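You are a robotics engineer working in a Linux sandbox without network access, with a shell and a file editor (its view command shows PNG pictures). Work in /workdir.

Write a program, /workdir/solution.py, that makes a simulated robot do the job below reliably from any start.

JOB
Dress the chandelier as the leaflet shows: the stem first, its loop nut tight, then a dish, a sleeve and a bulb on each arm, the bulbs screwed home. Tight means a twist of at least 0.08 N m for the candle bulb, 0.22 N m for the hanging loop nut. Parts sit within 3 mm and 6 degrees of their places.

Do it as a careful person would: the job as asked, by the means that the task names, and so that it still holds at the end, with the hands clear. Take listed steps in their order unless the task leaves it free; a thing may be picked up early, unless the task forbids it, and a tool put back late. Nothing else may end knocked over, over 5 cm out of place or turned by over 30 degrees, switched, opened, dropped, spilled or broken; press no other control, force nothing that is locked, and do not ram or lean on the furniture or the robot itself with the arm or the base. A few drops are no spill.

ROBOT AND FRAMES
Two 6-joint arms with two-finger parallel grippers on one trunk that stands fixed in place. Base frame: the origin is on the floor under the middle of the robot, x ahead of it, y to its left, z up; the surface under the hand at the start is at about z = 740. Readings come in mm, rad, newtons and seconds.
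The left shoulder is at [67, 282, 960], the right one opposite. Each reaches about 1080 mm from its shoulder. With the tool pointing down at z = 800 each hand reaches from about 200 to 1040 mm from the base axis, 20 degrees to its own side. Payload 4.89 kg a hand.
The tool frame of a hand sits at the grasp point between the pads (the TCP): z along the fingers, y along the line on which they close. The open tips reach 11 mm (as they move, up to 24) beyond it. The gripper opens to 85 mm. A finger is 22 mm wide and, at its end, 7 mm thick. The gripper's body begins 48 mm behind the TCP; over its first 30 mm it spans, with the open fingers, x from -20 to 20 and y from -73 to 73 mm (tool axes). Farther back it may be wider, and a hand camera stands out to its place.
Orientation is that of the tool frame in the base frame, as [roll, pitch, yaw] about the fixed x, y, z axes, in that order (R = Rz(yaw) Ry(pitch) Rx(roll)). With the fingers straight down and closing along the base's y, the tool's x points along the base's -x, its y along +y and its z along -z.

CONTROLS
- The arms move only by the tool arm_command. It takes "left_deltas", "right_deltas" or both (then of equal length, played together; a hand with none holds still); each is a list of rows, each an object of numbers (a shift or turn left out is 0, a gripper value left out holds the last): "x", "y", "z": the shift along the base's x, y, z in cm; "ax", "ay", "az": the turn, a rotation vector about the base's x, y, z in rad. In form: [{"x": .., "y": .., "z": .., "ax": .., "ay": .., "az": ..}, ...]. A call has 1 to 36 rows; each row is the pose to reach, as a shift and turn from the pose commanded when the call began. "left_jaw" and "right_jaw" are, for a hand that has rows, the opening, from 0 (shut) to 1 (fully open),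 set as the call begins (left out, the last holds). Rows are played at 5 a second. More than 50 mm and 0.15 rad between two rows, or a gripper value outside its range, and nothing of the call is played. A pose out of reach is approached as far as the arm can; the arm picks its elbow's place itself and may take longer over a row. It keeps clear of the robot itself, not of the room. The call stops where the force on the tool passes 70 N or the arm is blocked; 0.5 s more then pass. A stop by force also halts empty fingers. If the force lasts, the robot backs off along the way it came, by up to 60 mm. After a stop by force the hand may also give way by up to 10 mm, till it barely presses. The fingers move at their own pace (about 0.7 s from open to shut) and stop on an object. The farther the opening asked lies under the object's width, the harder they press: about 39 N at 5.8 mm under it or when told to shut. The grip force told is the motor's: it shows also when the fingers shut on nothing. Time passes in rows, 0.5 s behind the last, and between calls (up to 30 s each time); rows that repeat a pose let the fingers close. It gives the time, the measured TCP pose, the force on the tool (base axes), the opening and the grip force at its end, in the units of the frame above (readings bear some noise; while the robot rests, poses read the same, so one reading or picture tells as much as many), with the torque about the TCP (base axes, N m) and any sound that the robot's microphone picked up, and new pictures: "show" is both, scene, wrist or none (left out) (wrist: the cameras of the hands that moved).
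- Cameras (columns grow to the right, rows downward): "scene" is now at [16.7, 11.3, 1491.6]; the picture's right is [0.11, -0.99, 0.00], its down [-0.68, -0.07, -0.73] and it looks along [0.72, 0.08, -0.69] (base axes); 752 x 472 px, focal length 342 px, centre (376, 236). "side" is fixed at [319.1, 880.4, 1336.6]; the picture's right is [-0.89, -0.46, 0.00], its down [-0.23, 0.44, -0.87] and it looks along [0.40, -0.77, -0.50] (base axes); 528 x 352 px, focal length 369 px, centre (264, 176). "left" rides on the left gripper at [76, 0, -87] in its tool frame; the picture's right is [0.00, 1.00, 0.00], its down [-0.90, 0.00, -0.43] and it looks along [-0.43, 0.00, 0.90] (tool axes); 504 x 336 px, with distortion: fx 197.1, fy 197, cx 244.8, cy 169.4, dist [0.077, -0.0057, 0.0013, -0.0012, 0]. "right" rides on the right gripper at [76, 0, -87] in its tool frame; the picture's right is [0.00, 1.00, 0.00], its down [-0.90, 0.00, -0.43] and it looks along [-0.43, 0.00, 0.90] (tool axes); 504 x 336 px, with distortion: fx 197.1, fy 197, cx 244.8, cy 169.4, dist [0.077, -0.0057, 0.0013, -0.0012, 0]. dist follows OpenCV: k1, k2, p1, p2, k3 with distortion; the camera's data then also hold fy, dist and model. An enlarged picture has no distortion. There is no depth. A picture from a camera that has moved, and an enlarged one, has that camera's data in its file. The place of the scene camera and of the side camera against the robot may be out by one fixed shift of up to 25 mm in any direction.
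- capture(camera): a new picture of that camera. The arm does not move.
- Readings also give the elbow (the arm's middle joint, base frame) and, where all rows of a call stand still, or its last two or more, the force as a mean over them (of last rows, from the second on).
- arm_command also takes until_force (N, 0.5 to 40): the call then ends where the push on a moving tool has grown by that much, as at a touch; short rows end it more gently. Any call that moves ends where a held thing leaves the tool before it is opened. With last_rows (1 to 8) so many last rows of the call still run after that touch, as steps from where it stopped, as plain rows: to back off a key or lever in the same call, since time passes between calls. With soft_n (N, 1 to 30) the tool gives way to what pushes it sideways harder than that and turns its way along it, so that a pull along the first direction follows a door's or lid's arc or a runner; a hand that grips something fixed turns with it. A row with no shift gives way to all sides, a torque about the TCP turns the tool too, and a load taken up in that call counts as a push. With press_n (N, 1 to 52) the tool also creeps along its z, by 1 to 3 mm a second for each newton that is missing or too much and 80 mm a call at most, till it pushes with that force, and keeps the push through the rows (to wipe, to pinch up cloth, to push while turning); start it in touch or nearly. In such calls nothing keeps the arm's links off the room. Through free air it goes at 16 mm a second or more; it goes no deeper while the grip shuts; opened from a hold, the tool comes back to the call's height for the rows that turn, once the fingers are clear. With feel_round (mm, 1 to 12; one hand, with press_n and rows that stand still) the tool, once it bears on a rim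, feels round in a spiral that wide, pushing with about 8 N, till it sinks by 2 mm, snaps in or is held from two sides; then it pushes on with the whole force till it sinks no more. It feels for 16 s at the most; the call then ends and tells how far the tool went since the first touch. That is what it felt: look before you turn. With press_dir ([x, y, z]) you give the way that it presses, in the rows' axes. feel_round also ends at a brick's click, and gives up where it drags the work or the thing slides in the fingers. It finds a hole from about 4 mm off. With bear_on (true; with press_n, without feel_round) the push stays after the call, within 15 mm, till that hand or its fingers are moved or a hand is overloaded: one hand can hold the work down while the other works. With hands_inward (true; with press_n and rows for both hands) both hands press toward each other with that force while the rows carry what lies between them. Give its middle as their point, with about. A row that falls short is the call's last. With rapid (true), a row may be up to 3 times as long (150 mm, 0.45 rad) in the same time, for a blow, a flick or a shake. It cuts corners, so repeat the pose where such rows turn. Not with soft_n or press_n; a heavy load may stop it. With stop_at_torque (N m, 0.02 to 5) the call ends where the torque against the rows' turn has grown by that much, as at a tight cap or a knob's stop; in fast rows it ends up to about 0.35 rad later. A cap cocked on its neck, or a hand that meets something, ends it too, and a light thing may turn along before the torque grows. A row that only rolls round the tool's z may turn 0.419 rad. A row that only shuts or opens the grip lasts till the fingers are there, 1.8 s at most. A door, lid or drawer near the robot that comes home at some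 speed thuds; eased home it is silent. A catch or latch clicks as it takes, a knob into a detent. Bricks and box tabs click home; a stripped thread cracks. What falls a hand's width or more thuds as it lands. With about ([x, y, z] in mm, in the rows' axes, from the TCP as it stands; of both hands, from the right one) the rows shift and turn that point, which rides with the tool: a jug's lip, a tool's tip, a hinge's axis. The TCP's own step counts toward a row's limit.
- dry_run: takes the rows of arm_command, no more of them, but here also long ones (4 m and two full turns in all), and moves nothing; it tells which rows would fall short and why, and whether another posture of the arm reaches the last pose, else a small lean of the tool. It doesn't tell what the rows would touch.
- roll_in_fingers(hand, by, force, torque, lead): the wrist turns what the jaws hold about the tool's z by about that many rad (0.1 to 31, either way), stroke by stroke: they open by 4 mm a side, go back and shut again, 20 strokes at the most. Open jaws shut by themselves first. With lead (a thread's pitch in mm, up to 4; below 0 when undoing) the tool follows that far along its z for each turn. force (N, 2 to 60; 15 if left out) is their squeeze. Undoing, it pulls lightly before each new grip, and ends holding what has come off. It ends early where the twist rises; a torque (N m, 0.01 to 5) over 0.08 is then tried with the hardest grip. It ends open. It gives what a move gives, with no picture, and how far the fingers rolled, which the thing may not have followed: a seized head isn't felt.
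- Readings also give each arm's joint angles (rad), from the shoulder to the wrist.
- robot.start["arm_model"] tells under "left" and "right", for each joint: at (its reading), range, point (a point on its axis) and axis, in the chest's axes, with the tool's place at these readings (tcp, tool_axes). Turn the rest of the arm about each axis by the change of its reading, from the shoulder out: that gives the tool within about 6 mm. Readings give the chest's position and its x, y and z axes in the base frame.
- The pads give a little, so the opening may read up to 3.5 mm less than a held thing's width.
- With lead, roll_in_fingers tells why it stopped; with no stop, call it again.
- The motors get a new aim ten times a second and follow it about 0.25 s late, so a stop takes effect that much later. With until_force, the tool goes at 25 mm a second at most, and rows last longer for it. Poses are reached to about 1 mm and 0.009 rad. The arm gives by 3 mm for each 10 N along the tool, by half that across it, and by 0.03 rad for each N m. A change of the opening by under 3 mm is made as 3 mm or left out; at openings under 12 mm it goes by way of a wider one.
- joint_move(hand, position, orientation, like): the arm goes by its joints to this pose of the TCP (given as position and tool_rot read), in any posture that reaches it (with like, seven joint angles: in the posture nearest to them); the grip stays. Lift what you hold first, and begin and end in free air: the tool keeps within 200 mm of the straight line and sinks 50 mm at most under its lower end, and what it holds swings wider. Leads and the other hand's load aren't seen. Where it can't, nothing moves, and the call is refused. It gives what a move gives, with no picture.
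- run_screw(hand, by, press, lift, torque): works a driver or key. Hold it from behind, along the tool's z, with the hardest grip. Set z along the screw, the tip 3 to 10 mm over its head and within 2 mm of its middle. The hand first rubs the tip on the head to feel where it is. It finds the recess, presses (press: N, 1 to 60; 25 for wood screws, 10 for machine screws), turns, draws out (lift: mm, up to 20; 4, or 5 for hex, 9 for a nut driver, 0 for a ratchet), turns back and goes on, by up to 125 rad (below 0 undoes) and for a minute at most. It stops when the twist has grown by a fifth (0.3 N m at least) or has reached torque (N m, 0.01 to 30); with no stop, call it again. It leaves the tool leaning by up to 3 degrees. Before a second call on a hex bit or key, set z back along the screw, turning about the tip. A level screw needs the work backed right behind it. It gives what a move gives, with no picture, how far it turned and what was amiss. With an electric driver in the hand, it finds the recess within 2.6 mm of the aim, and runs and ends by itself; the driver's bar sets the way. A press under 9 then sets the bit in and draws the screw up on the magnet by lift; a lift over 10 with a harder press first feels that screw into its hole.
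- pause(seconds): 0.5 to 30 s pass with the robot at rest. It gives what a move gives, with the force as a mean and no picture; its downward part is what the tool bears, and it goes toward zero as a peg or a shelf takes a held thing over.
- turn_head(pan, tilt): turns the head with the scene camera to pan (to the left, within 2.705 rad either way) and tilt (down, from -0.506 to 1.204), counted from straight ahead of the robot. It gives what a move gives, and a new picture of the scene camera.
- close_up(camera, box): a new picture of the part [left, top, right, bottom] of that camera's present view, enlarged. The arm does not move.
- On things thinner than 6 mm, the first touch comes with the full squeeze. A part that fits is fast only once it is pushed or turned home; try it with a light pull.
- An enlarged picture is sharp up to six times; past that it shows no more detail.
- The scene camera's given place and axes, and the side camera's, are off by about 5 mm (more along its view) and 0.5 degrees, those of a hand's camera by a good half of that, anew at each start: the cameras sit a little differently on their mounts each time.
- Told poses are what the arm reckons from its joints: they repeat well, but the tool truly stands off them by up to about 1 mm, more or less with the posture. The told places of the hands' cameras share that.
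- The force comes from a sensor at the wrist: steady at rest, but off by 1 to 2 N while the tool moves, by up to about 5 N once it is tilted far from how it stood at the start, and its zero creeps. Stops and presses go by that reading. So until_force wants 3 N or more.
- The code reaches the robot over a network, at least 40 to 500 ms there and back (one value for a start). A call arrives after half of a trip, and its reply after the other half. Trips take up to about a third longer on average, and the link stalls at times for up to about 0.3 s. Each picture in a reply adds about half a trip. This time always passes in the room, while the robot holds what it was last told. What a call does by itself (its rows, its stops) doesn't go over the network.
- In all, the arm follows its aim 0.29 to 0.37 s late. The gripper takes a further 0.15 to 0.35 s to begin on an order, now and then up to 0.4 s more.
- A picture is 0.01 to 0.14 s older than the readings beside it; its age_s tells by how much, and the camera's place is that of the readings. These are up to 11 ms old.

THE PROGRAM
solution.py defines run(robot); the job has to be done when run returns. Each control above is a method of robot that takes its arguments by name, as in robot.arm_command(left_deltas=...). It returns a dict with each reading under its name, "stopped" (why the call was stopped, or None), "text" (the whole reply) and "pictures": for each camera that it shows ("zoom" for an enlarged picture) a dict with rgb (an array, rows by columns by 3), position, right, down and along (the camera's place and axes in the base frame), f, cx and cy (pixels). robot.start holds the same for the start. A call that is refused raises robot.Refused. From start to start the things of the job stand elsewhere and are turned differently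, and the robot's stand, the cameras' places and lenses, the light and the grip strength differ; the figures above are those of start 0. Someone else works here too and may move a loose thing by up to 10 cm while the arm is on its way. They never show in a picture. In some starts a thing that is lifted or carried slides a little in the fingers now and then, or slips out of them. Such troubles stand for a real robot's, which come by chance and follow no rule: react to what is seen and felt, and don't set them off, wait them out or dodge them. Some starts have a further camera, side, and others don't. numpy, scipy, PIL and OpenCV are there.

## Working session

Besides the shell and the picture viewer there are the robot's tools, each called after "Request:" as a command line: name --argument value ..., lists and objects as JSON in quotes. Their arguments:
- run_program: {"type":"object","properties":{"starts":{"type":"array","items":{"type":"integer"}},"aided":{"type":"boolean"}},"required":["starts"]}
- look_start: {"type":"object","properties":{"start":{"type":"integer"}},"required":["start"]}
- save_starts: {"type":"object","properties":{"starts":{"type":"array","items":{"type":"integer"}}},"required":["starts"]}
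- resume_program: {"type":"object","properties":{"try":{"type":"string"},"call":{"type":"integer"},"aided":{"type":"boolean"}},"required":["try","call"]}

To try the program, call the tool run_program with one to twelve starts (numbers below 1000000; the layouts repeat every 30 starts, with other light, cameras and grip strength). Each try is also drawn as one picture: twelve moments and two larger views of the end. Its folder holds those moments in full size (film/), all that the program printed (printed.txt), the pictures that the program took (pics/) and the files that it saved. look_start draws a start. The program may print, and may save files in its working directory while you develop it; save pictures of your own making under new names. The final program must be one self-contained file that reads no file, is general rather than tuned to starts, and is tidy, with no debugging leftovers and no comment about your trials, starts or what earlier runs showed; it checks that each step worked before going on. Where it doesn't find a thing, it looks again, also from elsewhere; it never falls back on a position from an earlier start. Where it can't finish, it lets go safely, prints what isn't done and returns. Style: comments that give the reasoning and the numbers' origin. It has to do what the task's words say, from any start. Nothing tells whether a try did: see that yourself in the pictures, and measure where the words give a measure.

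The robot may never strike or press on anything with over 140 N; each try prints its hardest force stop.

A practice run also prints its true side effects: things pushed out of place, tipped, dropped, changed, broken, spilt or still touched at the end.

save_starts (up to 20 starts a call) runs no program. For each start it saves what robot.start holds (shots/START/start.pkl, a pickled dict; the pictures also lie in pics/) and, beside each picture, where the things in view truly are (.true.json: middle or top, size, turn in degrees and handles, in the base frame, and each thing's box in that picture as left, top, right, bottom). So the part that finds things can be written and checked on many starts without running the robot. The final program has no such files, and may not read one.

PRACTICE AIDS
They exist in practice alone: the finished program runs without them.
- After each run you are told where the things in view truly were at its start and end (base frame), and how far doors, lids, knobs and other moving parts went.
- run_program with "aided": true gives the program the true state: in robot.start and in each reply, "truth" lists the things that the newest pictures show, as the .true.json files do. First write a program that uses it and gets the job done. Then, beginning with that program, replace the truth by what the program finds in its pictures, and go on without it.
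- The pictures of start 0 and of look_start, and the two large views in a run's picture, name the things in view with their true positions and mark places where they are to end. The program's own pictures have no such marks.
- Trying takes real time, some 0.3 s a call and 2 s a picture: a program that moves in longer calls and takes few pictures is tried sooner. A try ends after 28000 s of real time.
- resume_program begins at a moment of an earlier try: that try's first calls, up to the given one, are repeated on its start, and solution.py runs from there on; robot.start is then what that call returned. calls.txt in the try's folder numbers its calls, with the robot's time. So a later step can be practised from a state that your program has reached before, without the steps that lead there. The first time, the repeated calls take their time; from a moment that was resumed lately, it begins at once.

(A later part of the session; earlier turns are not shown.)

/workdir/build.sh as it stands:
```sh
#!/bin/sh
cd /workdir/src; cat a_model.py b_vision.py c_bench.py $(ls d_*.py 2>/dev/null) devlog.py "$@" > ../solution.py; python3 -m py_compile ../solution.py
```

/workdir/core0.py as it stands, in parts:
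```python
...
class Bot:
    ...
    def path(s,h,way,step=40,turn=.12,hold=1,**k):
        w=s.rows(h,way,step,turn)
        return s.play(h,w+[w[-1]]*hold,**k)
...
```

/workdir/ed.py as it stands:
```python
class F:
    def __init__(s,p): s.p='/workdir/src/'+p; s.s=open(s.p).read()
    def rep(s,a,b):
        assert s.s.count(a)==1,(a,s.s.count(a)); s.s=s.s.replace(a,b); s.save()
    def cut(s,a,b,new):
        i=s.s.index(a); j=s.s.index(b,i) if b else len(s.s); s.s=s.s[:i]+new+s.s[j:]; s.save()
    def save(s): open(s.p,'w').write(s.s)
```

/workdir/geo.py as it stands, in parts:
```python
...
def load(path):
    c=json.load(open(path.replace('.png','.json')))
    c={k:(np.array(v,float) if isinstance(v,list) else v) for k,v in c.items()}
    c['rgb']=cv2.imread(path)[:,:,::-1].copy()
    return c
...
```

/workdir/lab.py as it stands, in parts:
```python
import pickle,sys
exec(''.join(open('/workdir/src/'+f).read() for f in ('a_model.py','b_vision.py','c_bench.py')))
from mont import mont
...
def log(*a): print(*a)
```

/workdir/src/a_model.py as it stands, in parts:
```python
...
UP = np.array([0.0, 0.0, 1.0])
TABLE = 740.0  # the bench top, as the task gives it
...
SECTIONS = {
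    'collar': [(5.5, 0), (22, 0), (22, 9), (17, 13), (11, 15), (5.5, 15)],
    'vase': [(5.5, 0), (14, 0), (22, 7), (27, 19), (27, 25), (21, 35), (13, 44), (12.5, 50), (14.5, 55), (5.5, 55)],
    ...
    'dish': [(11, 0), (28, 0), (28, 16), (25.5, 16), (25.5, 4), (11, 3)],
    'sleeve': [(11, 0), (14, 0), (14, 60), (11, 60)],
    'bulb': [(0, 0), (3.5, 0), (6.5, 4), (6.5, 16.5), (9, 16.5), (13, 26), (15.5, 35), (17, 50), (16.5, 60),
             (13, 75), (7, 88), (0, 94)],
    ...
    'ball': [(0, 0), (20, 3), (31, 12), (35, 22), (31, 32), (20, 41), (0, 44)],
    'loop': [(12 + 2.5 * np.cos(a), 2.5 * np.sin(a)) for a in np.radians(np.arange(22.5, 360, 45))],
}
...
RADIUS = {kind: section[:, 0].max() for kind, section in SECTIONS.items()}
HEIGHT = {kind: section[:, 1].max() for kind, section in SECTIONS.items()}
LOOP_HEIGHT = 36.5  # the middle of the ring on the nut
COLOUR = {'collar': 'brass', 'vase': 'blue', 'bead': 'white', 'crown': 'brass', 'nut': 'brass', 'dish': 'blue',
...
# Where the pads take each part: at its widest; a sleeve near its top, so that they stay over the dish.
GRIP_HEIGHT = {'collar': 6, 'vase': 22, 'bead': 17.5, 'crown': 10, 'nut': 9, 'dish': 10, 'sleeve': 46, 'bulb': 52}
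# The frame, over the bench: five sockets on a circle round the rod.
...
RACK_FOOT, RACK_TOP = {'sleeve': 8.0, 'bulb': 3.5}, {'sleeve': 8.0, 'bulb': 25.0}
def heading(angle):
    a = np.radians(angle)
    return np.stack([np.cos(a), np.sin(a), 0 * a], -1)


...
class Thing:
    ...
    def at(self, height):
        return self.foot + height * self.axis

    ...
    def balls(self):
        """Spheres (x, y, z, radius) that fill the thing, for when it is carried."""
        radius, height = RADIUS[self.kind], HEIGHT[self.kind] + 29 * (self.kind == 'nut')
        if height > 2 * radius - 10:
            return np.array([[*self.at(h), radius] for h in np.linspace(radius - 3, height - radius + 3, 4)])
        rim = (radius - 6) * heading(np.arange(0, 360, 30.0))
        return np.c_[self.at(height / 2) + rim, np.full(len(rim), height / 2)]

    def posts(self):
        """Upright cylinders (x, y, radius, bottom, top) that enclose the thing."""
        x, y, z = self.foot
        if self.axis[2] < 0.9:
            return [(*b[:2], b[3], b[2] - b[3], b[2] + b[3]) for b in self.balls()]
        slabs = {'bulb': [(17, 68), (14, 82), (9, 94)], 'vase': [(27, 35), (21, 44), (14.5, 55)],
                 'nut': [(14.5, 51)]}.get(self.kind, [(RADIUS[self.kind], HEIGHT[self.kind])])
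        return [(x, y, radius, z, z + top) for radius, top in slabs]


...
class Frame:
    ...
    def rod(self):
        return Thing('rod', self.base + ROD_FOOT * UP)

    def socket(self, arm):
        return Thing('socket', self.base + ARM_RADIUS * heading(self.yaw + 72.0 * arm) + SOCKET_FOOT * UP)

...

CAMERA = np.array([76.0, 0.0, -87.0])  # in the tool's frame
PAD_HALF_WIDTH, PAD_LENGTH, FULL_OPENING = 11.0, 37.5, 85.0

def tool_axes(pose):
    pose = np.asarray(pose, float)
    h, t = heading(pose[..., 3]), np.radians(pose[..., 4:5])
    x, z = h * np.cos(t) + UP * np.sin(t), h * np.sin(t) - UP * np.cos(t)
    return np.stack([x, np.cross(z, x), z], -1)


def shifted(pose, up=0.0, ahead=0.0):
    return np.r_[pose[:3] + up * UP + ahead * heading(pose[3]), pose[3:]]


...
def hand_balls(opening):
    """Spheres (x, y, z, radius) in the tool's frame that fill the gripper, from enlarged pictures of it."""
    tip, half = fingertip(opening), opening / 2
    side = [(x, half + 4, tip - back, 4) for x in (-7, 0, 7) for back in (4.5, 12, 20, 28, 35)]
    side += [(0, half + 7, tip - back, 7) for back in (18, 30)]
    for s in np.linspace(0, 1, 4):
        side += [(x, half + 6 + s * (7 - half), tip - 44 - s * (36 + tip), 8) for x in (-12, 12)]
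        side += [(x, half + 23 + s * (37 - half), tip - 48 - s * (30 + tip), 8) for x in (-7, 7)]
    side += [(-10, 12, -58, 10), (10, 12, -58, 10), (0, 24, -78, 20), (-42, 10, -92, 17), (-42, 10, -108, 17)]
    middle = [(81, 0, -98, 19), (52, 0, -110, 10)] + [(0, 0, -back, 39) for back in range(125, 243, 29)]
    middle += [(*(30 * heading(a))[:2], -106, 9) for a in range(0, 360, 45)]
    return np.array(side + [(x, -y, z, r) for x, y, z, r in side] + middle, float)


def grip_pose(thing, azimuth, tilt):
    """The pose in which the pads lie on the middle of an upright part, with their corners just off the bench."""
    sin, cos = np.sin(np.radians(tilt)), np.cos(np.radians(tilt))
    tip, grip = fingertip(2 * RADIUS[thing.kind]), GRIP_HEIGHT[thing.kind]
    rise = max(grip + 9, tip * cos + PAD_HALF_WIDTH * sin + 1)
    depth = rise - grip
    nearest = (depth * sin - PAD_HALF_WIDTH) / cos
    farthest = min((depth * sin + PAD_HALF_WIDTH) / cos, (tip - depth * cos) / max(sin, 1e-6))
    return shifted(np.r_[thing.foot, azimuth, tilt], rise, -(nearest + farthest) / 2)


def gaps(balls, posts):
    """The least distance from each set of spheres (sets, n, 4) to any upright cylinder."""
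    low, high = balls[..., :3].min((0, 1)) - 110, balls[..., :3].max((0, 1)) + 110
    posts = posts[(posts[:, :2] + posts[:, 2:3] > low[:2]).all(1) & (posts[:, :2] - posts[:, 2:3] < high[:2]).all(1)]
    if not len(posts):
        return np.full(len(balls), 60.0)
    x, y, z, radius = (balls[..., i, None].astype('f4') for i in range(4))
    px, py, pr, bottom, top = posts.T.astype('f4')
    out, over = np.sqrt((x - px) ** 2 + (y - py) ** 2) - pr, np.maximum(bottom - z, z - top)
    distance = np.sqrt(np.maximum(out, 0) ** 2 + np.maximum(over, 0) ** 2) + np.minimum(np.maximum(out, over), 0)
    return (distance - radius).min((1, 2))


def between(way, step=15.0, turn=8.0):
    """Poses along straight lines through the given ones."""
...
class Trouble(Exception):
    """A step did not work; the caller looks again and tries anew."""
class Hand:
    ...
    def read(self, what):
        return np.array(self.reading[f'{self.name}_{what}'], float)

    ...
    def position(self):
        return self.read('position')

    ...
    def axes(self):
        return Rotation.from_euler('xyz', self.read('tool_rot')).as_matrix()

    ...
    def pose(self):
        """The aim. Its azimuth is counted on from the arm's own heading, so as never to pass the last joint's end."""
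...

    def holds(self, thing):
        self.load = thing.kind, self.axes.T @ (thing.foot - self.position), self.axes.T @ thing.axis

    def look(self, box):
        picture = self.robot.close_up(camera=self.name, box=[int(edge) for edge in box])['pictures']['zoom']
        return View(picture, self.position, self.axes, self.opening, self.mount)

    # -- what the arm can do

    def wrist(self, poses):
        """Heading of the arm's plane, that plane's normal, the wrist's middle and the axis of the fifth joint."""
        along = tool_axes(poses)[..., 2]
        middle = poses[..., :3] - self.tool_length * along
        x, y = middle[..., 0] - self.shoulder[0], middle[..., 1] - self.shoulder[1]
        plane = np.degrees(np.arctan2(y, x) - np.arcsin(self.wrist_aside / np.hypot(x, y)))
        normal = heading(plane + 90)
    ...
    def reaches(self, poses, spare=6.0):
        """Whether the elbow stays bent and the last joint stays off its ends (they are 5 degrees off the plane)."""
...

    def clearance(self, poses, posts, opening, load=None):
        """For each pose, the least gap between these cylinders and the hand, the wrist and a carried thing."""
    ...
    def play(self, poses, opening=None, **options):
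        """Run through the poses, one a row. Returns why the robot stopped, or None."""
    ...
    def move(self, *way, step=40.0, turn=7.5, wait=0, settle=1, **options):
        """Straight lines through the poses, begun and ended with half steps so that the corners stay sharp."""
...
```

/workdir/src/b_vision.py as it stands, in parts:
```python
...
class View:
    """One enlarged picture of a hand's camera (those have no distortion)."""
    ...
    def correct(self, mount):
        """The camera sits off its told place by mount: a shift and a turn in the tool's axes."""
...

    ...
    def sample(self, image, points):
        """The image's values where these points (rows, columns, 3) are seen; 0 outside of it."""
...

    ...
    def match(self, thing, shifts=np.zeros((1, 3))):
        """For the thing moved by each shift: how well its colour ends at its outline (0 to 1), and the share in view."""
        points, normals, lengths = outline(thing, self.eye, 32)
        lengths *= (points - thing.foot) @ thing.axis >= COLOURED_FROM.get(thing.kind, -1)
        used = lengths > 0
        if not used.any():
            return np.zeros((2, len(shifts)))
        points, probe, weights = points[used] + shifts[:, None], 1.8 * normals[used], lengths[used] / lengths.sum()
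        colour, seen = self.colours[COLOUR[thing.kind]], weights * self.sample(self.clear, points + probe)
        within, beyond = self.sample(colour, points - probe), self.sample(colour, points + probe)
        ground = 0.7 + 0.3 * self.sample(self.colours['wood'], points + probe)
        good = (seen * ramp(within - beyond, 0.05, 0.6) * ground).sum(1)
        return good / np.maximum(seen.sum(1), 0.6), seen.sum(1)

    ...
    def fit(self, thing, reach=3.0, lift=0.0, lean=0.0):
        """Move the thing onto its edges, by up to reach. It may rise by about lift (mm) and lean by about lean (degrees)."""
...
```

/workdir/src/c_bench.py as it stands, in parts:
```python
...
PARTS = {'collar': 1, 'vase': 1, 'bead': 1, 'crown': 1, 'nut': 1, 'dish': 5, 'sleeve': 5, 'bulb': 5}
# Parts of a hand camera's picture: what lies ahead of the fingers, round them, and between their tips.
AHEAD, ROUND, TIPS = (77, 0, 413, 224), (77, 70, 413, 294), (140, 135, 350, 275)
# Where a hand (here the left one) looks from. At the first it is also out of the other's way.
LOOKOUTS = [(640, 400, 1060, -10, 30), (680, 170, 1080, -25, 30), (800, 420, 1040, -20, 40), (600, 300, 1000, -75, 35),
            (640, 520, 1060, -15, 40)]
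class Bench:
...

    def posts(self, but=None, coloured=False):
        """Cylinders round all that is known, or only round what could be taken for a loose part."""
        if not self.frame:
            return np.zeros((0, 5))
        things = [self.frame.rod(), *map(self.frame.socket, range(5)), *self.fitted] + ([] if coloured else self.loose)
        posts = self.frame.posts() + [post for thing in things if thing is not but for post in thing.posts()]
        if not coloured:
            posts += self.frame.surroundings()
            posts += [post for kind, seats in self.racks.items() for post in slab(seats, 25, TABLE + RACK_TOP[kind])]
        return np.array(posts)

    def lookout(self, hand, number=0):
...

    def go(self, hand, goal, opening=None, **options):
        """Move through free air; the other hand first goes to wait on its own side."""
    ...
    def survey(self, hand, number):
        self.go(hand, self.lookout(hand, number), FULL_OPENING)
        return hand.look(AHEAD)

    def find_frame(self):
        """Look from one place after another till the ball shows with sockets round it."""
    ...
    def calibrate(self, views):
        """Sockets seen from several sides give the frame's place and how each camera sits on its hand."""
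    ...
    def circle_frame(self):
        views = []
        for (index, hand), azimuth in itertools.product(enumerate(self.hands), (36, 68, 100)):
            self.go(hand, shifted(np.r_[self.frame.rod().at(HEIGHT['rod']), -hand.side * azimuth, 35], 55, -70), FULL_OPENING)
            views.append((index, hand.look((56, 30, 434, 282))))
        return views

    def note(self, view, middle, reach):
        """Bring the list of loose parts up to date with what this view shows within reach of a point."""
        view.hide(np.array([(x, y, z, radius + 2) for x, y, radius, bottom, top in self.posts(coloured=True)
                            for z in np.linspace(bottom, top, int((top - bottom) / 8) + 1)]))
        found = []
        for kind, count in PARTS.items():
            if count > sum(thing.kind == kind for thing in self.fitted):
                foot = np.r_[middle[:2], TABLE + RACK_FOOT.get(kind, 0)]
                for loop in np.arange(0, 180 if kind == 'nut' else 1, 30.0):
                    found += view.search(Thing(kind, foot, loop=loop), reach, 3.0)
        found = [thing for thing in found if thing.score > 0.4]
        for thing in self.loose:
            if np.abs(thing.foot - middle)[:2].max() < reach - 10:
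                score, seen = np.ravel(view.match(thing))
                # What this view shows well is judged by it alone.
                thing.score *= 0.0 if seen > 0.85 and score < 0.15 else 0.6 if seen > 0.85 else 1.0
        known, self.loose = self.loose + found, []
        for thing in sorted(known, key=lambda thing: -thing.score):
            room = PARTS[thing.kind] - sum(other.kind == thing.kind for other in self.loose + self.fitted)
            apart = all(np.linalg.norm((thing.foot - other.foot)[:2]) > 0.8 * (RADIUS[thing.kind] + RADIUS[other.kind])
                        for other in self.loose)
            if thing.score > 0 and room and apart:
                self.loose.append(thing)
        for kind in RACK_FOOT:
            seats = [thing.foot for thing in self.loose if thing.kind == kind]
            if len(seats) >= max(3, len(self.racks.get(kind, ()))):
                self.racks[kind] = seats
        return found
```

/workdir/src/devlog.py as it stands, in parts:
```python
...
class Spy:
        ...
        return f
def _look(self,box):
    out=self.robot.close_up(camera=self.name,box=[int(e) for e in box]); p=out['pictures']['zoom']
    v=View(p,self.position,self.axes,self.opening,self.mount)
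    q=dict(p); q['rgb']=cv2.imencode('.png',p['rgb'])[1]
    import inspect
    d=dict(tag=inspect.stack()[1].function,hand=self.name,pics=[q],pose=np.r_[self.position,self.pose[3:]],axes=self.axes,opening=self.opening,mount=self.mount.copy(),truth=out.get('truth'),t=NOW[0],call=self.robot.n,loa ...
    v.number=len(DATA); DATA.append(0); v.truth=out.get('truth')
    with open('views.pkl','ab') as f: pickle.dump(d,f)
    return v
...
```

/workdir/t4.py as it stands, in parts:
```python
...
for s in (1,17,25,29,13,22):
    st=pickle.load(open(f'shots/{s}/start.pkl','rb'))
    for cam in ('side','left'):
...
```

```bash
cd /workdir && python3 - <<'E'
import pickle,numpy as np
r=[]
for s in range(40):
    st=pickle.load(open(f'shots/{s}/start.pkl','rb'))
    for c in('left','right'): p=st['pictures'][c]; r.append((p['f'],p['cx'],p['cy'],*p['rgb'].shape[:2]))
print(np.min(r,0),np.max(r,0)); print(st.keys())
from ed import F
f=F('a_model.py')
f.cut("    'collar': [(5.5, 0)","    'sleeve': [(11","""    'collar': [(5.5, 0), (21.7, 0), (21.7, 9), (17, 13), (11, 15), (5.5, 15)],
    'vase': [(5.5, 0), (14, 0), (22, 7), (26.3, 18), (26.1, 25), (21, 35), (13, 44), (12.5, 50), (14.9, 55), (5.5, 55)],
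    'bead': [(5.5, 0), (11, 0), (18, 6), (20.7, 14), (20.7, 21), (18, 29), (11, 35), (5.5, 35)],
    'crown': [(5.5, 0), (16, 0), (26.5, 5.5), (27.1, 15), (5.5, 15)],
    'nut': [(0, 0), (13.3, 0), (13.3, 17), (8, 25), (0, 25)],
    'dish': [(11, 0), (26, 0), (28.1, 3), (28.1, 16), (25.3, 16), (25.3, 4), (11, 3)],
""")
f.rep("(13, 26), (15.5, 35), (17, 50)","(13.2, 26), (16, 35), (17, 50)")
f.rep("(12 + 2.5 * np.cos(a), 2.5 * np.sin(a))","(12.5 + 2.8 * np.cos(a), 2.8 * np.sin(a))")
f.rep("LOOP_HEIGHT = 36.5","LOOP_HEIGHT = 35.0")
f.rep("    'ball':","    'tip': [(0, 0), (5, 0), (5, 10.5), (4, 10.5), (4, 13), (0, 13)],  # the rod's thread, which no part covers\n    'ball':")
f.rep("'sleeve': 46, 'bulb': 52}","'sleeve': 52, 'bulb': 52}")
f.rep("rise = max(grip + 9, tip","rise = max(grip, tip")
f.rep("HEIGHT[self.kind] + 29 *","HEIGHT[self.kind] + 25 *")
f.rep("'nut': [(14.5, 51)]","'nut': [(15, 51)]")
f.rep('''def gaps(balls''','''def load_of(thing, position, axes):
    """A held thing as the tool has it: its kind, and its foot and axis in the tool's frame."""
    return thing.kind, (thing.foot - position) @ axes, thing.axis @ axes


def carrying(load, foot, azimuths):
    """For each azimuth, the pose in which the held thing stands upright with its foot there."""
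    _, own_foot, axis = load
    poses = np.zeros((np.size(azimuths), 5))
    poses[:, 3], poses[:, 4] = azimuths, np.degrees(np.arctan2(axis[0], -axis[2]))
    poses[:, :3] = foot - tool_axes(poses) @ own_foot
    return poses


def gaps(balls''')
f.rep("        self.load = thing.kind, self.axes.T @ (thing.foot - self.position), self.axes.T @ thing.axis","        self.load = load_of(thing, self.position, self.axes)")
f.cut("    def look(self, box)","    # -- what the arm can do",'''    def look(self, point, zoom):
        """An enlarged picture round the point."""
        picture = self.robot.close_up(camera=self.name, box=self.box(point, zoom))['pictures']['zoom']
        return View(picture, self.position, self.axes, self.opening, self.mount)

    def box(self, point, zoom):
        lens = self.robot.start['pictures'][self.name]
        right, down, along = CAMERA_AXES @ ((point - self.position) @ self.axes - CAMERA)
        whole = np.array(lens['rgb'].shape[1::-1])
        size = whole / zoom
        corner = [lens['cx'], lens['cy']] + lens['f'] * np.array([right, down]) / along - size / 2
        corner = np.clip(corner, 0, whole - size)
        return [int(edge) for edge in (*corner, *(corner + size))]

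''')
f.rep("CAMERA = np.array([76.0, 0.0, -87.0])  # in the tool's frame","CAMERA = np.array([76.0, 0.0, -87.0])  # in the tool's frame\nCAMERA_AXES = np.array([[0, 1, 0], [-0.9, 0, -0.43], [-0.43, 0, 0.9]])")
f=F('b_vision.py')
f.rep("""        return good / np.maximum(seen.sum(1), 0.6), seen.sum(1)""","""        if thing.kind == 'bulb':  # from above only its hole tells a bead from a bulb
            good *= 0.5 + 0.5 * self.sample(colour, thing.at(np.arange(35, 85, 6)[:, None]) + shifts[:, None]).min(1)
        return good / np.maximum(seen.sum(1), 0.6), seen.sum(1)""")
f=F('c_bench.py')
f.cut("# Parts of a hand camera","# Where a hand","")
f.rep("return hand.look(AHEAD)","return hand.look(shifted(hand.pose, TABLE - hand.pose[2], 150)[:3], 1.4)")
f.rep("hand.look((56, 30, 434, 282))","hand.look(self.frame.rod().foot, 1.33)")
f=F('devlog.py')
f.rep("def _look(self,box):\n    out=self.robot.close_up(camera=self.name,box=[int(e) for e in box])","def _look(self,point,zoom):\n    out=self.robot.close_up(camera=self.name,box=self.box(point,zoom))")
E
cat > src/d_job.py <<'E'


# ---------------------------------------------------------------------------
# The job.
# ---------------------------------------------------------------------------

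STEM = ('collar', 'vase', 'bead', 'crown')
# Where each part's foot ends, over the bench. The stem's parts stack up from the ball.
SEAT = {'collar': 80, 'vase': 95, 'bead': 150, 'crown': 185, 'nut': 200, 'dish': 80, 'sleeve': 84, 'bulb': 129.5}
PITCH = {'nut': 1.5, 'bulb': 2.8}
HOVER = 75.0  # the hand and what it holds travel over the tallest loose part
AZIMUTHS = np.arange(-30, 331, 5.0)


@dataclass
class Pick:
    hand: Hand
    grip: np.ndarray
    hover: np.ndarray
    opening: float
    room: float


class Job(Bench):
    def room(self, hand, ways, posts, opening, load=None):
        """For each way (ways, poses, 5), the least gap along it; far below zero where the arm cannot follow it."""
        room = np.full(len(ways), -99.0)
        able = hand.reaches(ways).all(1)
        if able.any():
            room[able] = hand.clearance(ways[able].reshape(-1, 5), posts, opening, load).reshape(able.sum(), -1).min(1)
        return room

    # -- choosing how to take a part and how to bring it

    def bringing(self, hand, load, target):
        """The azimuth from which a held part is best lowered onto the rod or a socket, and the room that it leaves."""
        kind, azimuths = load[0], -hand.side * AZIMUTHS
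        top = target.at(HEIGHT[target.kind])
        lowest = TABLE + SEAT[kind] + {'collar': 8, 'nut': 10, 'bulb': 6}.get(kind, 0)
        heights = np.r_[np.linspace(lowest, top[2], 5), top[2] + 20]
        ways = np.stack([carrying(load, np.r_[top[:2], height], azimuths) for height in heights], 1)
        room = self.room(hand, ways, self.posts(), 2 * RADIUS[kind] + 12)
        others = self.room(hand, ways, self.posts(near=top), 2 * RADIUS[kind] + 12)
        # Of azimuths that leave enough room, one in the midst of others that do.
        merit = ndimage.minimum_filter1d(np.minimum(others, 25), 3) + ndimage.uniform_filter1d(np.clip(others, 0, 25), 5) / 10
        best = np.argmax(np.where(room > 0, merit + 0.2 * np.minimum(others, 25), -999) - 0.002 * AZIMUTHS)
        return azimuths[best], min(others[best], room[best] + 8)

    def taking(self, hand, thing, tilt):
        """The best grip at this tilt. Under an arm of the frame the hand comes and goes on a slant."""
        posts, width = self.posts(but=thing), 2 * RADIUS[thing.kind]
        azimuths = -hand.side * AZIMUTHS
        if thing.kind == 'nut':  # its ring is wider than its body, so the ring must lie along the pads
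            azimuths = azimuths[np.abs(np.cos(np.radians(azimuths - thing.loop))) > 0.72]
        grips = np.array([grip_pose(thing, azimuth, tilt) for azimuth in azimuths])
        room = self.room(hand, grips[:, None], posts, width + 14)
        slants = [(0, 0)] if thing.kind in RACK_FOOT else [(0, 0), (-30, 0), (30, 0), (-60, 0), (0, 25), (0, -25), (-40, 25), (-40, -25)]
        best = Pick(hand, None, None, 0, -99.0)
        for index in np.argsort(0.01 * np.abs(azimuths) - np.minimum(room, 15))[:8]:
            grip = grips[index]
            for ahead, aside in slants:
                if min(room[index], 12) - 0.03 * np.hypot(ahead, aside) <= best.room:
                    continue
                hover = shifted(grip, HOVER, ahead) + np.r_[aside * heading(grip[3] + 90), 0, 0]
                way = between([grip, hover], 10)[None]
                gap = min(12, self.room(hand, way, posts, width + 14)[0],
                          self.room(hand, way, np.array(thing.posts()), width + 14)[0] + 7,
                          self.room(hand, way[:, 1:], posts, width, load_of(thing, grip[:3], tool_axes(grip)))[0] + 2)
                if gap - 0.03 * np.hypot(ahead, aside) > best.room:
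                    best = Pick(hand, grip, hover, width + 14, gap - 0.03 * np.hypot(ahead, aside))
        return best

    def plan(self, thing, target):
        best, merit = None, -99.0
        for hand, tilt in itertools.product(self.hands, (35, 40, 30, 45, 25, 50)):
            # At 35 to 40 degrees the camera looks straight down through the held part; the nearer hand comes first.
            cost = 0.15 * abs(tilt - 37) + 2 * (hand.side * (thing.foot - self.frame.base)[1] < 0)
            if 12 - cost <= merit:
                continue
            pick = self.taking(hand, thing, tilt)
            if pick.room - cost > merit:
                room = self.bringing(hand, load_of(thing, pick.grip[:3], tool_axes(pick.grip)), target)[1]
                if min(pick.room, room) - cost > merit:
                    best, merit = pick, min(pick.room, room) - cost
        return best, merit

    # -- taking

    def find(self, kind):
        """The loose parts of this kind; where none is known, the hands look for one from place after place."""
        hands = self.hands if kind in ('dish', 'sleeve') else self.hands[::-1]
        for number, hand in itertools.product(range(len(LOOKOUTS)), hands):
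            if any(thing.kind == kind for thing in self.loose):
                break
            view = self.survey(hand, number)
            self.note(view, view.eye, 500)
        return [thing for thing in self.loose if thing.kind == kind]

    def take(self, kind, target):
        for _ in range(4):
            things = sorted(self.find(kind), key=lambda thing: thing.foot[0])
            if not things:
                raise Trouble(f'no {kind} was found')
            options = []
            for thing in things:
                options.append((*self.plan(thing, target), thing))
                if options[-1][1] > 7:
                    break
            pick, merit, thing = max(options, key=lambda option: option[1])
            if merit < -4:
                raise Trouble(f'the {kind} cannot be reached')
            hand = pick.hand
            log('plan', thing, hand.name, pick.grip[3:], (pick.hover - pick.grip)[:2], merit)
            self.go(hand, pick.hover, pick.opening)
            # Things get moved while the arm is on its way, so the last look is from right above.
            view = hand.look(thing.at(GRIP_HEIGHT[kind]), 1.5)
            seen = [other for other in self.note(view, thing.foot, 140) if other in self.loose and other.kind == kind
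                    and np.linalg.norm((other.foot - thing.foot)[:2]) < 6]
            if seen:
                break
            log('not there', view.number, self.loose)
            self.loose = [other for other in self.loose if other is not thing]
        else:
            raise Trouble(f'the {kind} was not where it had been seen')
        shift, thing = np.r_[(seen[0].foot - thing.foot)[:2], 0, 0, 0], seen[0]
        thing.foot[2] = TABLE + RACK_FOOT.get(kind, 0)
        grip, hover = pick.grip + shift, pick.hover + shift
        hand.move(hover + 0.5 * (grip - hover), step=20, settle=0) if False else None
        stopped = hand.move(grip, step=5, until_force=10)
        if stopped and hand.position[2] > grip[2] + 3:
            hand.move(hover, step=15)
            raise Trouble(f'the fingers met something on their way down to the {kind}')
        hand.play([hand.pose], opening=0)
        log('shut', view.number, thing, hand.position - grip[:3], 'w', hand.opening, hand.read('grip_force'), hand.read('wrist_force'))
        self.loose.remove(thing)
        hand.holds(thing)
        if hand.has_load():
            hand.move(hover, step=15)
        self.check_load(hand)
        return hand

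    def check_load(self, hand):
        if not hand.has_load():
            kind, hand.load = hand.load[0], None
            log('LOST', kind, hand.pose, hand.opening, hand.reading['stopped'])
            raise Trouble(f'the {kind} is not in the fingers')

    # -- putting on

    def line_up(self, hand, target):
        """Measure the held part and its target in one picture, so that the camera's and the arm's errors cancel."""
        azimuth, room = self.bringing(hand, hand.load, target)
        top = target.at(HEIGHT[target.kind])
        self.go(hand, shifted(carrying(hand.load, top, azimuth)[0], 16, -52))
        self.check_load(hand)
        guess = hand.held()
        view = hand.look((guess.at(GRIP_HEIGHT[guess.kind]) + top) / 2, 2.2)
        held = view.fit(guess, 8, lift=3, lean=2)
        mark = Thing('tip', top - HEIGHT['tip'] * UP) if target.kind == 'rod' else target
        seen = view.fit(mark, 2.5)
        log('beside', view.number, 'az', azimuth, room, 'held', held.foot - guess.foot, np.degrees(held.axis[:2]), held.score, 'target', (seen.foot - mark.foot)[:2], seen.score, 'w', hand.opening)
        if held.score > 0.4:
            hand.holds(held)
        if seen.score > 0.4:
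            top = top + seen.foot - mark.foot
        return carrying(hand.load, top, azimuth)[0]

    def lower(self, hand, entry, depth, slack=3.0):
        """Go down from the entry pose by the depth; where the part bears on a rim, feel for the hole."""
        hand.move(shifted(entry, 16, -10), shifted(entry, 6), step=20)
        goal, feels = shifted(entry, -depth), 0
        for _ in range(5):
            stopped = hand.move(goal, step=5, until_force=7, settle=0)
            sunk = entry[2] - hand.position[2]
            log('down', sunk, 'of', depth, (hand.position - entry[:3])[:2], hand.read('wrist_force'), 'w', hand.opening, (stopped or '')[-60:])
            self.check_load(hand)
            if not stopped or sunk > depth - slack:
                return sunk
            if sunk < 4:
                hand.play([hand.pose] * 2, press_n=8, feel_round=3, press_dir=[0, 0, -1])
                log('feel', entry[2] - hand.position[2], (hand.position - entry[:3])[:2], hand.read('wrist_force'), hand.reading['stopped'], hand.reading['text'][:300])
                goal[:2] = hand.position[:2]
        raise Trouble(f'the {hand.load[0]} does not go on')

    def release(self, hand, rise):
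        hand.play([hand.pose] * 2, opening=2 * RADIUS[hand.load[0]] + 12)
        hand.load = None
        hand.move(shifted(hand.pose, rise), step=25)

    def put_on(self, kind, target):
        hand = self.take(kind, target)
        entry = self.line_up(hand, target)
        top = target.at(HEIGHT[target.kind])
        depth = top[2] - TABLE - SEAT[kind]
        # The rod would meet the camera before the collar is down; it slides the last few mm by itself.
        sunk = self.lower(hand, entry, depth - 8 if kind == 'collar' else depth + 3, 6)
        thing = Thing(kind, np.r_[top[:2], TABLE + SEAT[kind]])
        self.release(hand, sunk + 25)
        view = hand.look(thing.at(HEIGHT[kind]), 3)
        seen = view.fit(thing, 2, lift=5)
        log('after', view.number, seen.foot - thing.foot, seen.score, np.ravel(view.match(seen)) * 10)
        self.fitted.append(thing)
E
python3 - <<'E'
import sys; sys.path.insert(0,'/workdir')
from ed import F
f=F('d_job.py'); f.rep("        hand.move(hover + 0.5 * (grip - hover), step=20, settle=0) if False else None\n","")
f=F('a_model.py')
f.rep("    def holds(self, thing):","""    def has_load(self):
        \"\"\"The pads give, so the opening reads up to 3.5 mm under the part's width; some parts have corners.\"\"\"
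        return -5 < self.opening - 2 * RADIUS[self.load[0]] < 4.5

    def holds(self, thing):""")
f=F('c_bench.py')
f.rep("def posts(self, but=None, coloured=False):","def posts(self, but=None, near=None, coloured=False):")
f.rep("        return np.array(posts)\n","""        posts = np.array(posts)
        return posts if near is None else posts[np.linalg.norm(posts[:, :2] - near[:2], axis=1) > 3]
""")
E
sed -i "s/'c_bench.py')/'c_bench.py','d_job.py')/" lab.py
cat > t8.py <<'E'
from lab import *
from truth import things
import time
def mk(s):
    class R: start=pickle.load(open(f'/workdir/shots/{s}/start.pkl','rb'))
    b=Job(R); L,S=things(s); b.frame=Frame(np.r_[S,740.],0)
    b.loose=[Thing(k,np.r_[c[:2],740+RACK_FOOT.get(k,0)]) for k,c in L if k!='bulb']+[Thing('bulb',b.frame.base+[x,y,3.5]) for x,y in((50,-261),(50,-325),(50,-389),(110,-293),(110,-357))]
    for k in RACK_FOOT: b.racks[k]=[t.foot for t in b.loose if t.kind==k]
    return b
if __name__=='__main__':
  for s in map(int,sys.argv[1:]):
    b=mk(s); out=[]; t0=time.time()
    for kind,arm in [(k,None) for k in STEM]+[(k,a) for k in('dish','sleeve','bulb') for a in (0,1,4,2,3)]:
        target=b.frame.rod() if arm is None else b.frame.socket(arm); opts=[]
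        for t in sorted([t for t in b.loose if t.kind==kind],key=lambda t:t.foot[0]):
            opts.append((*b.plan(t,target),t))
            if opts[-1][1]>7: break
        p,m,t=max(opts,key=lambda o:o[1])
        if p is None: out.append(kind+' NONE'); continue
        az,room=b.bringing(p.hand,load_of(t,p.grip[:3],tool_axes(p.grip)),target)
        if m<7 or len(sys.argv)<3: out.append('%s%s %s %d/%d%s r%.0f>%d r%.0f'%(kind[:3],'' if arm is None else arm,p.hand.name[0],p.grip[3],p.grip[4],'' if np.allclose(p.hover[:2],p.grip[:2]) else '*',p.room,az,room))
        b.loose.remove(t); b.fitted.append(Thing(kind,np.r_[target.foot[:2],740+SEAT[kind]]))
        if kind=='crown': b.fitted.append(Thing('nut',np.r_[target.foot[:2],940]))
    print(s,'%.0fs'%(time.time()-t0),'; '.join(out))
E
python3 t8.py 1; python3 t8.py $(seq 0 29)
```

```text
[197.1 244.8 169.4 336.  504. ] [197.1 244.8 169.4 336.  504. ]
dict_keys(['stopped', 'text', 't', 'left_position', 'left_tool_rot', 'left_wrist_force', 'left_ft_torque', 'left_gripper_width', 'left_grip_force', 'left_joint angles', 'left_elbow', 'right_position', 'right_tool_rot', 'right_wrist_force', 'right_ft_torque', 'right_gripper_width', 'right_grip_force', 'right_joint angles', 'right_elbow', 'chest position', 'chest axes', 'head pan, tilt', 'pictures', 'arm_model'])
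1 13s col r 25/35 r12>70 r17; vas r 15/35 r12>65 r21; bea r 15/35 r12>45 r22; cro r 25/35 r12>45 r23; dis0 l -15/35 r12>-65 r13; dis1 l -5/35 r12>-35 r25; dis4 l -15/40 r12>-330 r28; dis2 l -5/35 r12>-40 r25; dis3 l -85/35* r11>-50 r25; sle0 l -15/35 r9>-65 r18; sle1 l -15/35 r9>-35 r18; sle4 l -15/30 r9>-40 r15; sle2 l -15/35 r9>-40 r18; sle3 l -10/35 r9>-50 r18; bul0 r 55/35 r-9>40 r27; bul1 r 295/35 r-10>45 r17; bul4 r 280/35 r-10>35 r32; bul2 r 15/35 r-11>50 r32; bul3 r 10/35 r-11>40 r32
0 13s bul0 r 55/35 r-9>65 r30; bul1 r 295/35 r-10>50 r10; bul4 r 280/35 r-10>40 r32; bul2 r 25/35 r-11>55 r32; bul3 r 10/35 r-11>45 r32
1 10s bul0 r 55/35 r-9>40 r27; bul1 r 295/35 r-10>45 r17; bul4 r 280/35 r-10>35 r32; bul2 r 15/35 r-11>50 r32; bul3 r 10/35 r-11>40 r32
2 10s bul0 r 55/35 r-9>40 r27; bul1 r 295/35 r-10>45 r17; bul4 r 280/35 r-10>35 r32; bul2 r 15/35 r-11>50 r32; bul3 r 10/35 r-11>45 r32
3 10s bul0 r 55/35 r-9>40 r27; bul1 r 295/35 r-10>45 r17; bul4 r 280/35 r-10>35 r32; bul2 r 15/35 r-11>50 r32; bul3 r 10/35 r-11>45 r32
4 9s bul0 r 55/35 r-9>40 r27; bul1 r 295/35 r-10>45 r17; bul4 r 280/35 r-10>35 r32; bul2 r 15/35 r-11>50 r32; bul3 r 10/35 r-11>45 r32
5 8s bul0 r 55/35 r-9>40 r27; bul1 r 295/35 r-10>45 r17; bul4 r 280/35 r-10>35 r32; bul2 r 15/35 r-11>50 r32; bul3 r 10/35 r-11>45 r32
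6 9s bul0 r 55/35 r-9>40 r27; bul1 r 295/35 r-10>45 r17; bul4 r 280/35 r-10>35 r32; bul2 r 15/35 r-11>50 r32; bul3 r 10/35 r-11>45 r32
7 11s bul0 r 55/35 r-9>40 r27; bul1 r 295/35 r-10>45 r17; bul4 r 280/35 r-10>35 r32; bul2 r 15/35 r-11>50 r32; bul3 r 10/35 r-11>45 r32
8 12s dis3 l -70/25 r8>-50 r20; bul0 r 55/35 r-9>40 r27; bul1 r 295/35 r-10>45 r17; bul4 r 280/35 r-10>35 r32; bul2 r 15/35 r-11>50 r32; bul3 r 10/35 r-11>45 r32
9 12s bul0 r 55/35 r-9>40 r27; bul1 r 295/35 r-10>45 r17; bul4 r 280/35 r-10>35 r32; bul2 r 15/35 r-11>50 r32; bul3 r 10/35 r-11>45 r32
10 12s bul0 r 55/35 r-9>40 r27; bul1 r 295/35 r-10>45 r17; bul4 r 280/35 r-10>35 r32; bul2 r 15/35 r-11>50 r32; bul3 r 10/35 r-11>45 r32
11 11s bul0 r 55/35 r-9>40 r27; bul1 r 295/35 r-10>45 r17; bul4 r 280/35 r-10>35 r32; bul2 r 15/35 r-11>50 r32; bul3 r 10/35 r-11>45 r32
12 14s bul0 r 55/35 r-9>40 r27; bul1 r 295/35 r-10>45 r17; bul4 r 280/35 r-10>35 r32; bul2 r 15/35 r-11>50 r32; bul3 r 10/35 r-11>45 r32
13 14s cro r 110/25 r9>45 r23; bul0 r 55/35 r-9>40 r27; bul1 r 295/35 r-10>45 r17; bul4 r 280/35 r-10>35 r32; bul2 r 15/35 r-11>50 r32; bul3 r 10/35 r-11>40 r32
14 10s bul0 r 55/35 r-9>40 r27; bul1 r 295/35 r-10>45 r17; bul4 r 280/35 r-10>35 r32; bul2 r 15/35 r-11>50 r32; bul3 r 10/35 r-11>45 r32
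15 14s bul0 r 55/35 r-9>40 r27; bul1 r 295/35 r-10>45 r17; bul4 r 280/35 r-10>35 r32; bul2 r 15/35 r-11>50 r32; bul3 r 10/35 r-11>45 r32
16 11s bul0 r 55/35 r-9>40 r27; bul1 r 295/35 r-10>45 r17; bul4 r 280/35 r-10>35 r32; bul2 r 15/35 r-11>50 r32; bul3 r 10/35 r-11>40 r32
17 11s bul0 r 55/35 r-9>40 r27; bul1 r 295/35 r-10>45 r17; bul4 r 280/35 r-10>35 r32; bul2 r 15/35 r-11>50 r32; bul3 r 10/35 r-11>40 r32
18 12s bul0 r 55/35 r-9>40 r27; bul1 r 295/35 r-10>45 r17; bul4 r 280/35 r-10>35 r32; bul2 r 15/35 r-11>50 r32; bul3 r 10/35 r-11>45 r32
19 10s bul0 r 55/35 r-9>40 r27; bul1 r 295/35 r-10>45 r17; bul4 r 280/35 r-10>35 r32; bul2 r 15/35 r-11>50 r32; bul3 r 10/35 r-11>45 r32
20 10s bul0 r 55/35 r-9>40 r27; bul1 r 295/35 r-10>45 r17; bul4 r 280/35 r-10>35 r32; bul2 r 15/35 r-11>50 r32; bul3 r 10/35 r-11>45 r32
21 12s cro r 105/30* r5>45 r23; bul0 r 55/35 r-9>40 r27; bul1 r 295/35 r-10>45 r17; bul4 r 280/35 r-10>35 r32; bul2 r 15/35 r-11>50 r32; bul3 r 10/35 r-11>45 r32
22 11s bul0 r 55/35 r-9>40 r27; bul1 r 295/35 r-10>45 r17; bul4 r 280/35 r-10>35 r32; bul2 r 15/35 r-11>50 r32; bul3 r 10/35 r-11>45 r32
23 14s bul0 r 55/35 r-9>40 r27; bul1 r 295/35 r-10>45 r17; bul4 r 280/35 r-10>35 r32; bul2 r 15/35 r-11>50 r32; bul3 r 10/35 r-11>45 r32
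24 13s bul0 r 55/35 r-9>40 r27; bul1 r 295/35 r-10>45 r17; bul4 r 280/35 r-10>35 r32; bul2 r 15/35 r-11>50 r32; bul3 r 10/35 r-11>45 r32
25 11s cro r 30/35* r7>45 r23; bul0 r 55/35 r-9>70 r32; bul1 r 295/35 r-10>330 r32; bul4 r 255/35 r-10>35 r32; bul2 r 15/35 r-11>50 r32; bul3 r 5/35 r-11>40 r32
26 10s bul0 r 55/35 r-9>40 r27; bul1 r 295/35 r-10>45 r17; bul4 r 280/35 r-10>35 r32; bul2 r 15/35 r-11>50 r32; bul3 r 10/35 r-11>45 r32
27 8s cro r 60/25 r7>45 r23; bul0 r 55/35 r-9>40 r27; bul1 r 295/35 r-10>45 r17; bul4 r 280/35 r-10>35 r32; bul2 r 15/35 r-11>50 r32; bul3 r 10/35 r-11>45 r32
28 10s bul0 r 55/35 r-9>40 r27; bul1 r 295/35 r-10>45 r17; bul4 r 280/35 r-10>35 r32; bul2 r 15/35 r-11>50 r32; bul3 r 10/35 r-11>45 r32
29 8s bul0 r 55/35 r-9>40 r27; bul1 r 295/35 r-10>45 r17; bul4 r 280/35 r-10>35 r32; bul2 r 15/35 r-11>50 r32; bul3 r 10/35 r-11>45 r32
```

```bash
cd /workdir && python3 - <<'E'
from ed import F
f=F('d_job.py')
f.cut("        # Of azimuths that leave","        return azimuths[best]","""        # Of the azimuths that leave enough room, one in the midst of others that do, and with the wrist not wound up.
        merit = np.minimum(others, 12) + ndimage.uniform_filter1d(np.clip(others, 0, 25), 5) / 8 - 0.02 * AZIMUTHS
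        best = np.argmax(np.where(room > 0, merit, -999))
""")
f.cut("                gap = min(12, self.room","                if gap - 0.03","""                gap = min(12, self.room(hand, way, posts, width + 14)[0], self.room(hand, way, own, width + 14)[0] + 8)
                if thing.kind not in RACK_FOOT:
                    load = load_of(thing, grip[:3], tool_axes(grip))
                    gap = min(gap, self.room(hand, way[:, 1:], posts, width, load)[0] + 2)
""")
f.rep("posts, width = self.posts(but=thing), 2 * RADIUS[thing.kind]","posts, own, width = self.posts(but=thing), np.array(thing.posts()), 2 * RADIUS[thing.kind]")
f.s+='''
    # -- screwing

    def turning(self, thing, azimuth, tilt):
        """The pose that holds a bulb by its widest, or the nut by the flat of its ring, with the TCP on its axis."""
        return np.r_[thing.at(54 if thing.kind == 'bulb' else 52), azimuth, tilt]

    def arc(self, hand, poses, thing, opening):
        """Of these poses round the thing, the longest run that the hand can sweep: its first and last azimuth."""
        ways = np.stack([poses - [0, 0, 10, 0, 0], poses], 1)
        able = self.room(hand, ways, self.posts(near=thing.foot), opening) > 8
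        runs, count = ndimage.label(able)
        if not count:
            return 0.0, 0.0
        azimuths = poses[runs == 1 + np.argmax(np.bincount(runs)[1:]), 3]
        return azimuths.max(), azimuths.min()

    def twist(self, hand, axis):
        """The torque against a clockwise turn about the upright through this point, with the sensor's bias."""
        return (hand.read('ft_torque') + np.cross((hand.position - axis) / 1000, hand.read('wrist_force')))[2]

    def sweep(self, hand, thing, angle, step=8.0, **options):
        """Turn the hand clockwise about the thing's axis, sinking with its thread."""
        start, count = hand.pose, int(np.ceil(abs(angle) / step))
        rows = []
        for turned in np.linspace(0, angle, count + 1)[1:]:
            arm = Rotation.from_euler('z', -turned, degrees=True).apply(start[:3] - thing.foot)
            rows.append(np.r_[thing.foot + arm - PITCH[thing.kind] * turned / 360 * UP, start[3] - turned, start[4]])
        stopped = hand.play(rows + rows[-1:], **options)
        turned = start[3] - hand.pose[3]
        thing.foot = thing.foot - PITCH[thing.kind] * turned / 360 * UP
        thing.loop -= turned
        return stopped

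    def start_thread(self, kind, target):
        hand = self.take(kind, target)
        entry = self.line_up(hand, target)
        hand.move(shifted(entry, 16, -10), shifted(entry, 6), step=20)
        stopped = hand.move(shifted(entry, -12), step=2, until_force=5, settle=0)
        log('down', entry[2] - hand.position[2], (hand.position - entry[:3])[:2], hand.read('wrist_force'), (stopped or '')[-60:])
        hand.move(shifted(hand.pose, -1.5)); log('pressed', entry[2] - hand.position[2], hand.read('wrist_force'), hand.read('ft_torque') * 100)
        thing = Thing(kind, np.r_[target.foot[:2], hand.held().foot[2]], loop=self.loop_in_hand + hand.pose[3])
        poses = carrying(hand.load, thing.foot + 10 * UP, -hand.side * AZIMUTHS)
        high, low = self.arc(hand, poses[np.abs(poses[:, 3] - hand.pose[3]) < 100], thing, 2 * RADIUS[kind] + 12)
        stopped = self.sweep(hand, thing, hand.pose[3] - low, 5, stop_at_torque=0.1)
        log('first', high, low, hand.pose, entry[2] - hand.position[2], hand.read('wrist_force'), hand.read('ft_torque') * 100, stopped)
        self.release(hand, 50)
        view = hand.look(thing.at(40), 3)
        seen = view.fit(thing, 5, lift=5)
        log('after', view.number, seen.foot - thing.foot, seen.score, thing)
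        self.fitted.append(thing)
        return thing

    def screw(self, thing):
        opening = 24 if thing.kind == 'nut' else 48
        options = []
        for hand, tilt in itertools.product(self.hands, (0, 10, 20, 30, 35, 40, 45, 50)):
            poses = np.array([self.turning(thing, azimuth, tilt) for azimuth in -hand.side * AZIMUTHS])
            options.append((*self.arc(hand, poses, thing, opening), tilt, hand))
        high, low, tilt, hand = max(options, key=lambda option: option[0] - option[1] - option[2] / 5)
        log('arc', hand.name, high, low, tilt)
        if thing.kind == 'nut':
            high = high - (high - thing.loop) % 180
            high, low = (high, high - 180) if high - 180 > low else (high, low)
        self.go(hand, shifted(self.turning(thing, high, tilt), 35 if thing.kind == 'bulb' else 25), opening + 10)
        view = hand.look(thing.at(40), 2.5)
        seen = view.fit(thing, 4)
        log('look', view.number, seen.foot - thing.foot, seen.score, hand.pose)
        for stroke in range(30):
            pose = self.turning(thing, high, tilt)
            hand.move(pose, step=15, turn=22 if tilt == 0 else 8, opening=opening, rapid=True)
            zero = self.twist(hand, thing.foot); f0 = hand.read('wrist_force')
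            hand.play([hand.pose], opening=0)
            f1, t1 = hand.read('wrist_force') - f0, self.twist(hand, thing.foot) - zero
            stopped = self.sweep(hand, thing, high - low, stop_at_torque=0.06 if thing.kind == 'bulb' else 0.12)
            log('stroke', stroke, 'w', hand.opening, f1, 100 * t1, 'az', hand.pose[3], 'z', thing.foot[2], hand.read('wrist_force') - f0, 100 * (self.twist(hand, thing.foot) - zero), (stopped or '')[-70:])
            if stopped:
                curve = []
                for _ in range(25):
                    if hand.pose[3] < low - 3: break
                    self.sweep(hand, thing, 2)
                    curve.append(round(100 * (self.twist(hand, thing.foot) - zero)))
                    if curve[-1] > (25 if thing.kind == 'bulb' else 40): break
                log('curve', curve)
            held = self.twist(hand, thing.foot)
            hand.play([hand.pose] * 2, opening=opening)
            if stopped:
                log('released', 100 * (held - self.twist(hand, thing.foot)))
                if held - self.twist(hand, thing.foot) > (0.12 if thing.kind == 'bulb' else 0.25): break
            if thing.kind == 'nut':
                high = hand.pose[3] + 180 * np.floor((high + 1 - hand.pose[3]) / 180)
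        hand.move(shifted(hand.pose, 35), step=15)
        view = hand.look(thing.at(40), 2.5)
        seen = view.fit(thing, 4)
        log('look', view.number, seen.foot - thing.foot, seen.score, thing)
'''
f.save()
f.rep("        hand.holds(thing)\n        if hand.has_load():","        hand.holds(thing)\n        self.loop_in_hand = thing.loop - grip[3]\n        if hand.has_load():")
f=F('c_bench.py')
f.rep("        found = [thing for thing in found if thing.score > 0.4]\n","        found = [view.turn_loop(thing) if thing.kind == 'nut' else thing for thing in found if thing.score > 0.4]\n")
f=F('b_vision.py')
f.s+='''
    def turn_loop(self, nut, reach=20):
        """The nut with its ring turned to where it fits best."""
        tries = [self.fit(replace(nut, loop=nut.loop + turn), 1.0) for turn in np.arange(-reach, reach + 1, 5)]
        return replace(max(tries, key=lambda other: other.score + self.match(other)[0][0]), score=nut.score)
'''
f.save()
E
cat > src/dev3.py <<'E'
def run(robot):
    robot=Spy(robot); b=Job(robot)
    for h in b.hands: h.move(b.lookout(h))
    views=b.find_frame(); b.calibrate(b.circle_frame())
    for v,h in zip(views[:2],b.hands): v.correct(h.mount); b.note(v,v.eye,500)
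    def attempt(f,*a):
        for i in range(3):
            try: return f(*a)
            except Trouble as e:
                log('TROUBLE',e)
                for h in b.hands:
                    if h.load: return None
                    h.move(shifted(h.pose,40),opening=70)
    for kind in STEM: attempt(b.put_on,kind,b.frame.rod())
    t=attempt(b.start_thread,'nut',b.frame.rod())
    if t: b.screw(t)
    for arm in (0,1):
        t=attempt(b.start_thread,'bulb',b.frame.socket(arm))
        if t: b.screw(t)
    h=b.hands[0]; b.survey(h,1)
E
./build.sh dev3.py; python3 t8.py 1 21 25 27
```

```text
1 5s 
21 6s cro r 105/30* r5>45 r23
25 8s cro r 30/35* r7>45 r23
27 6s cro r 60/25 r7>45 r23
```

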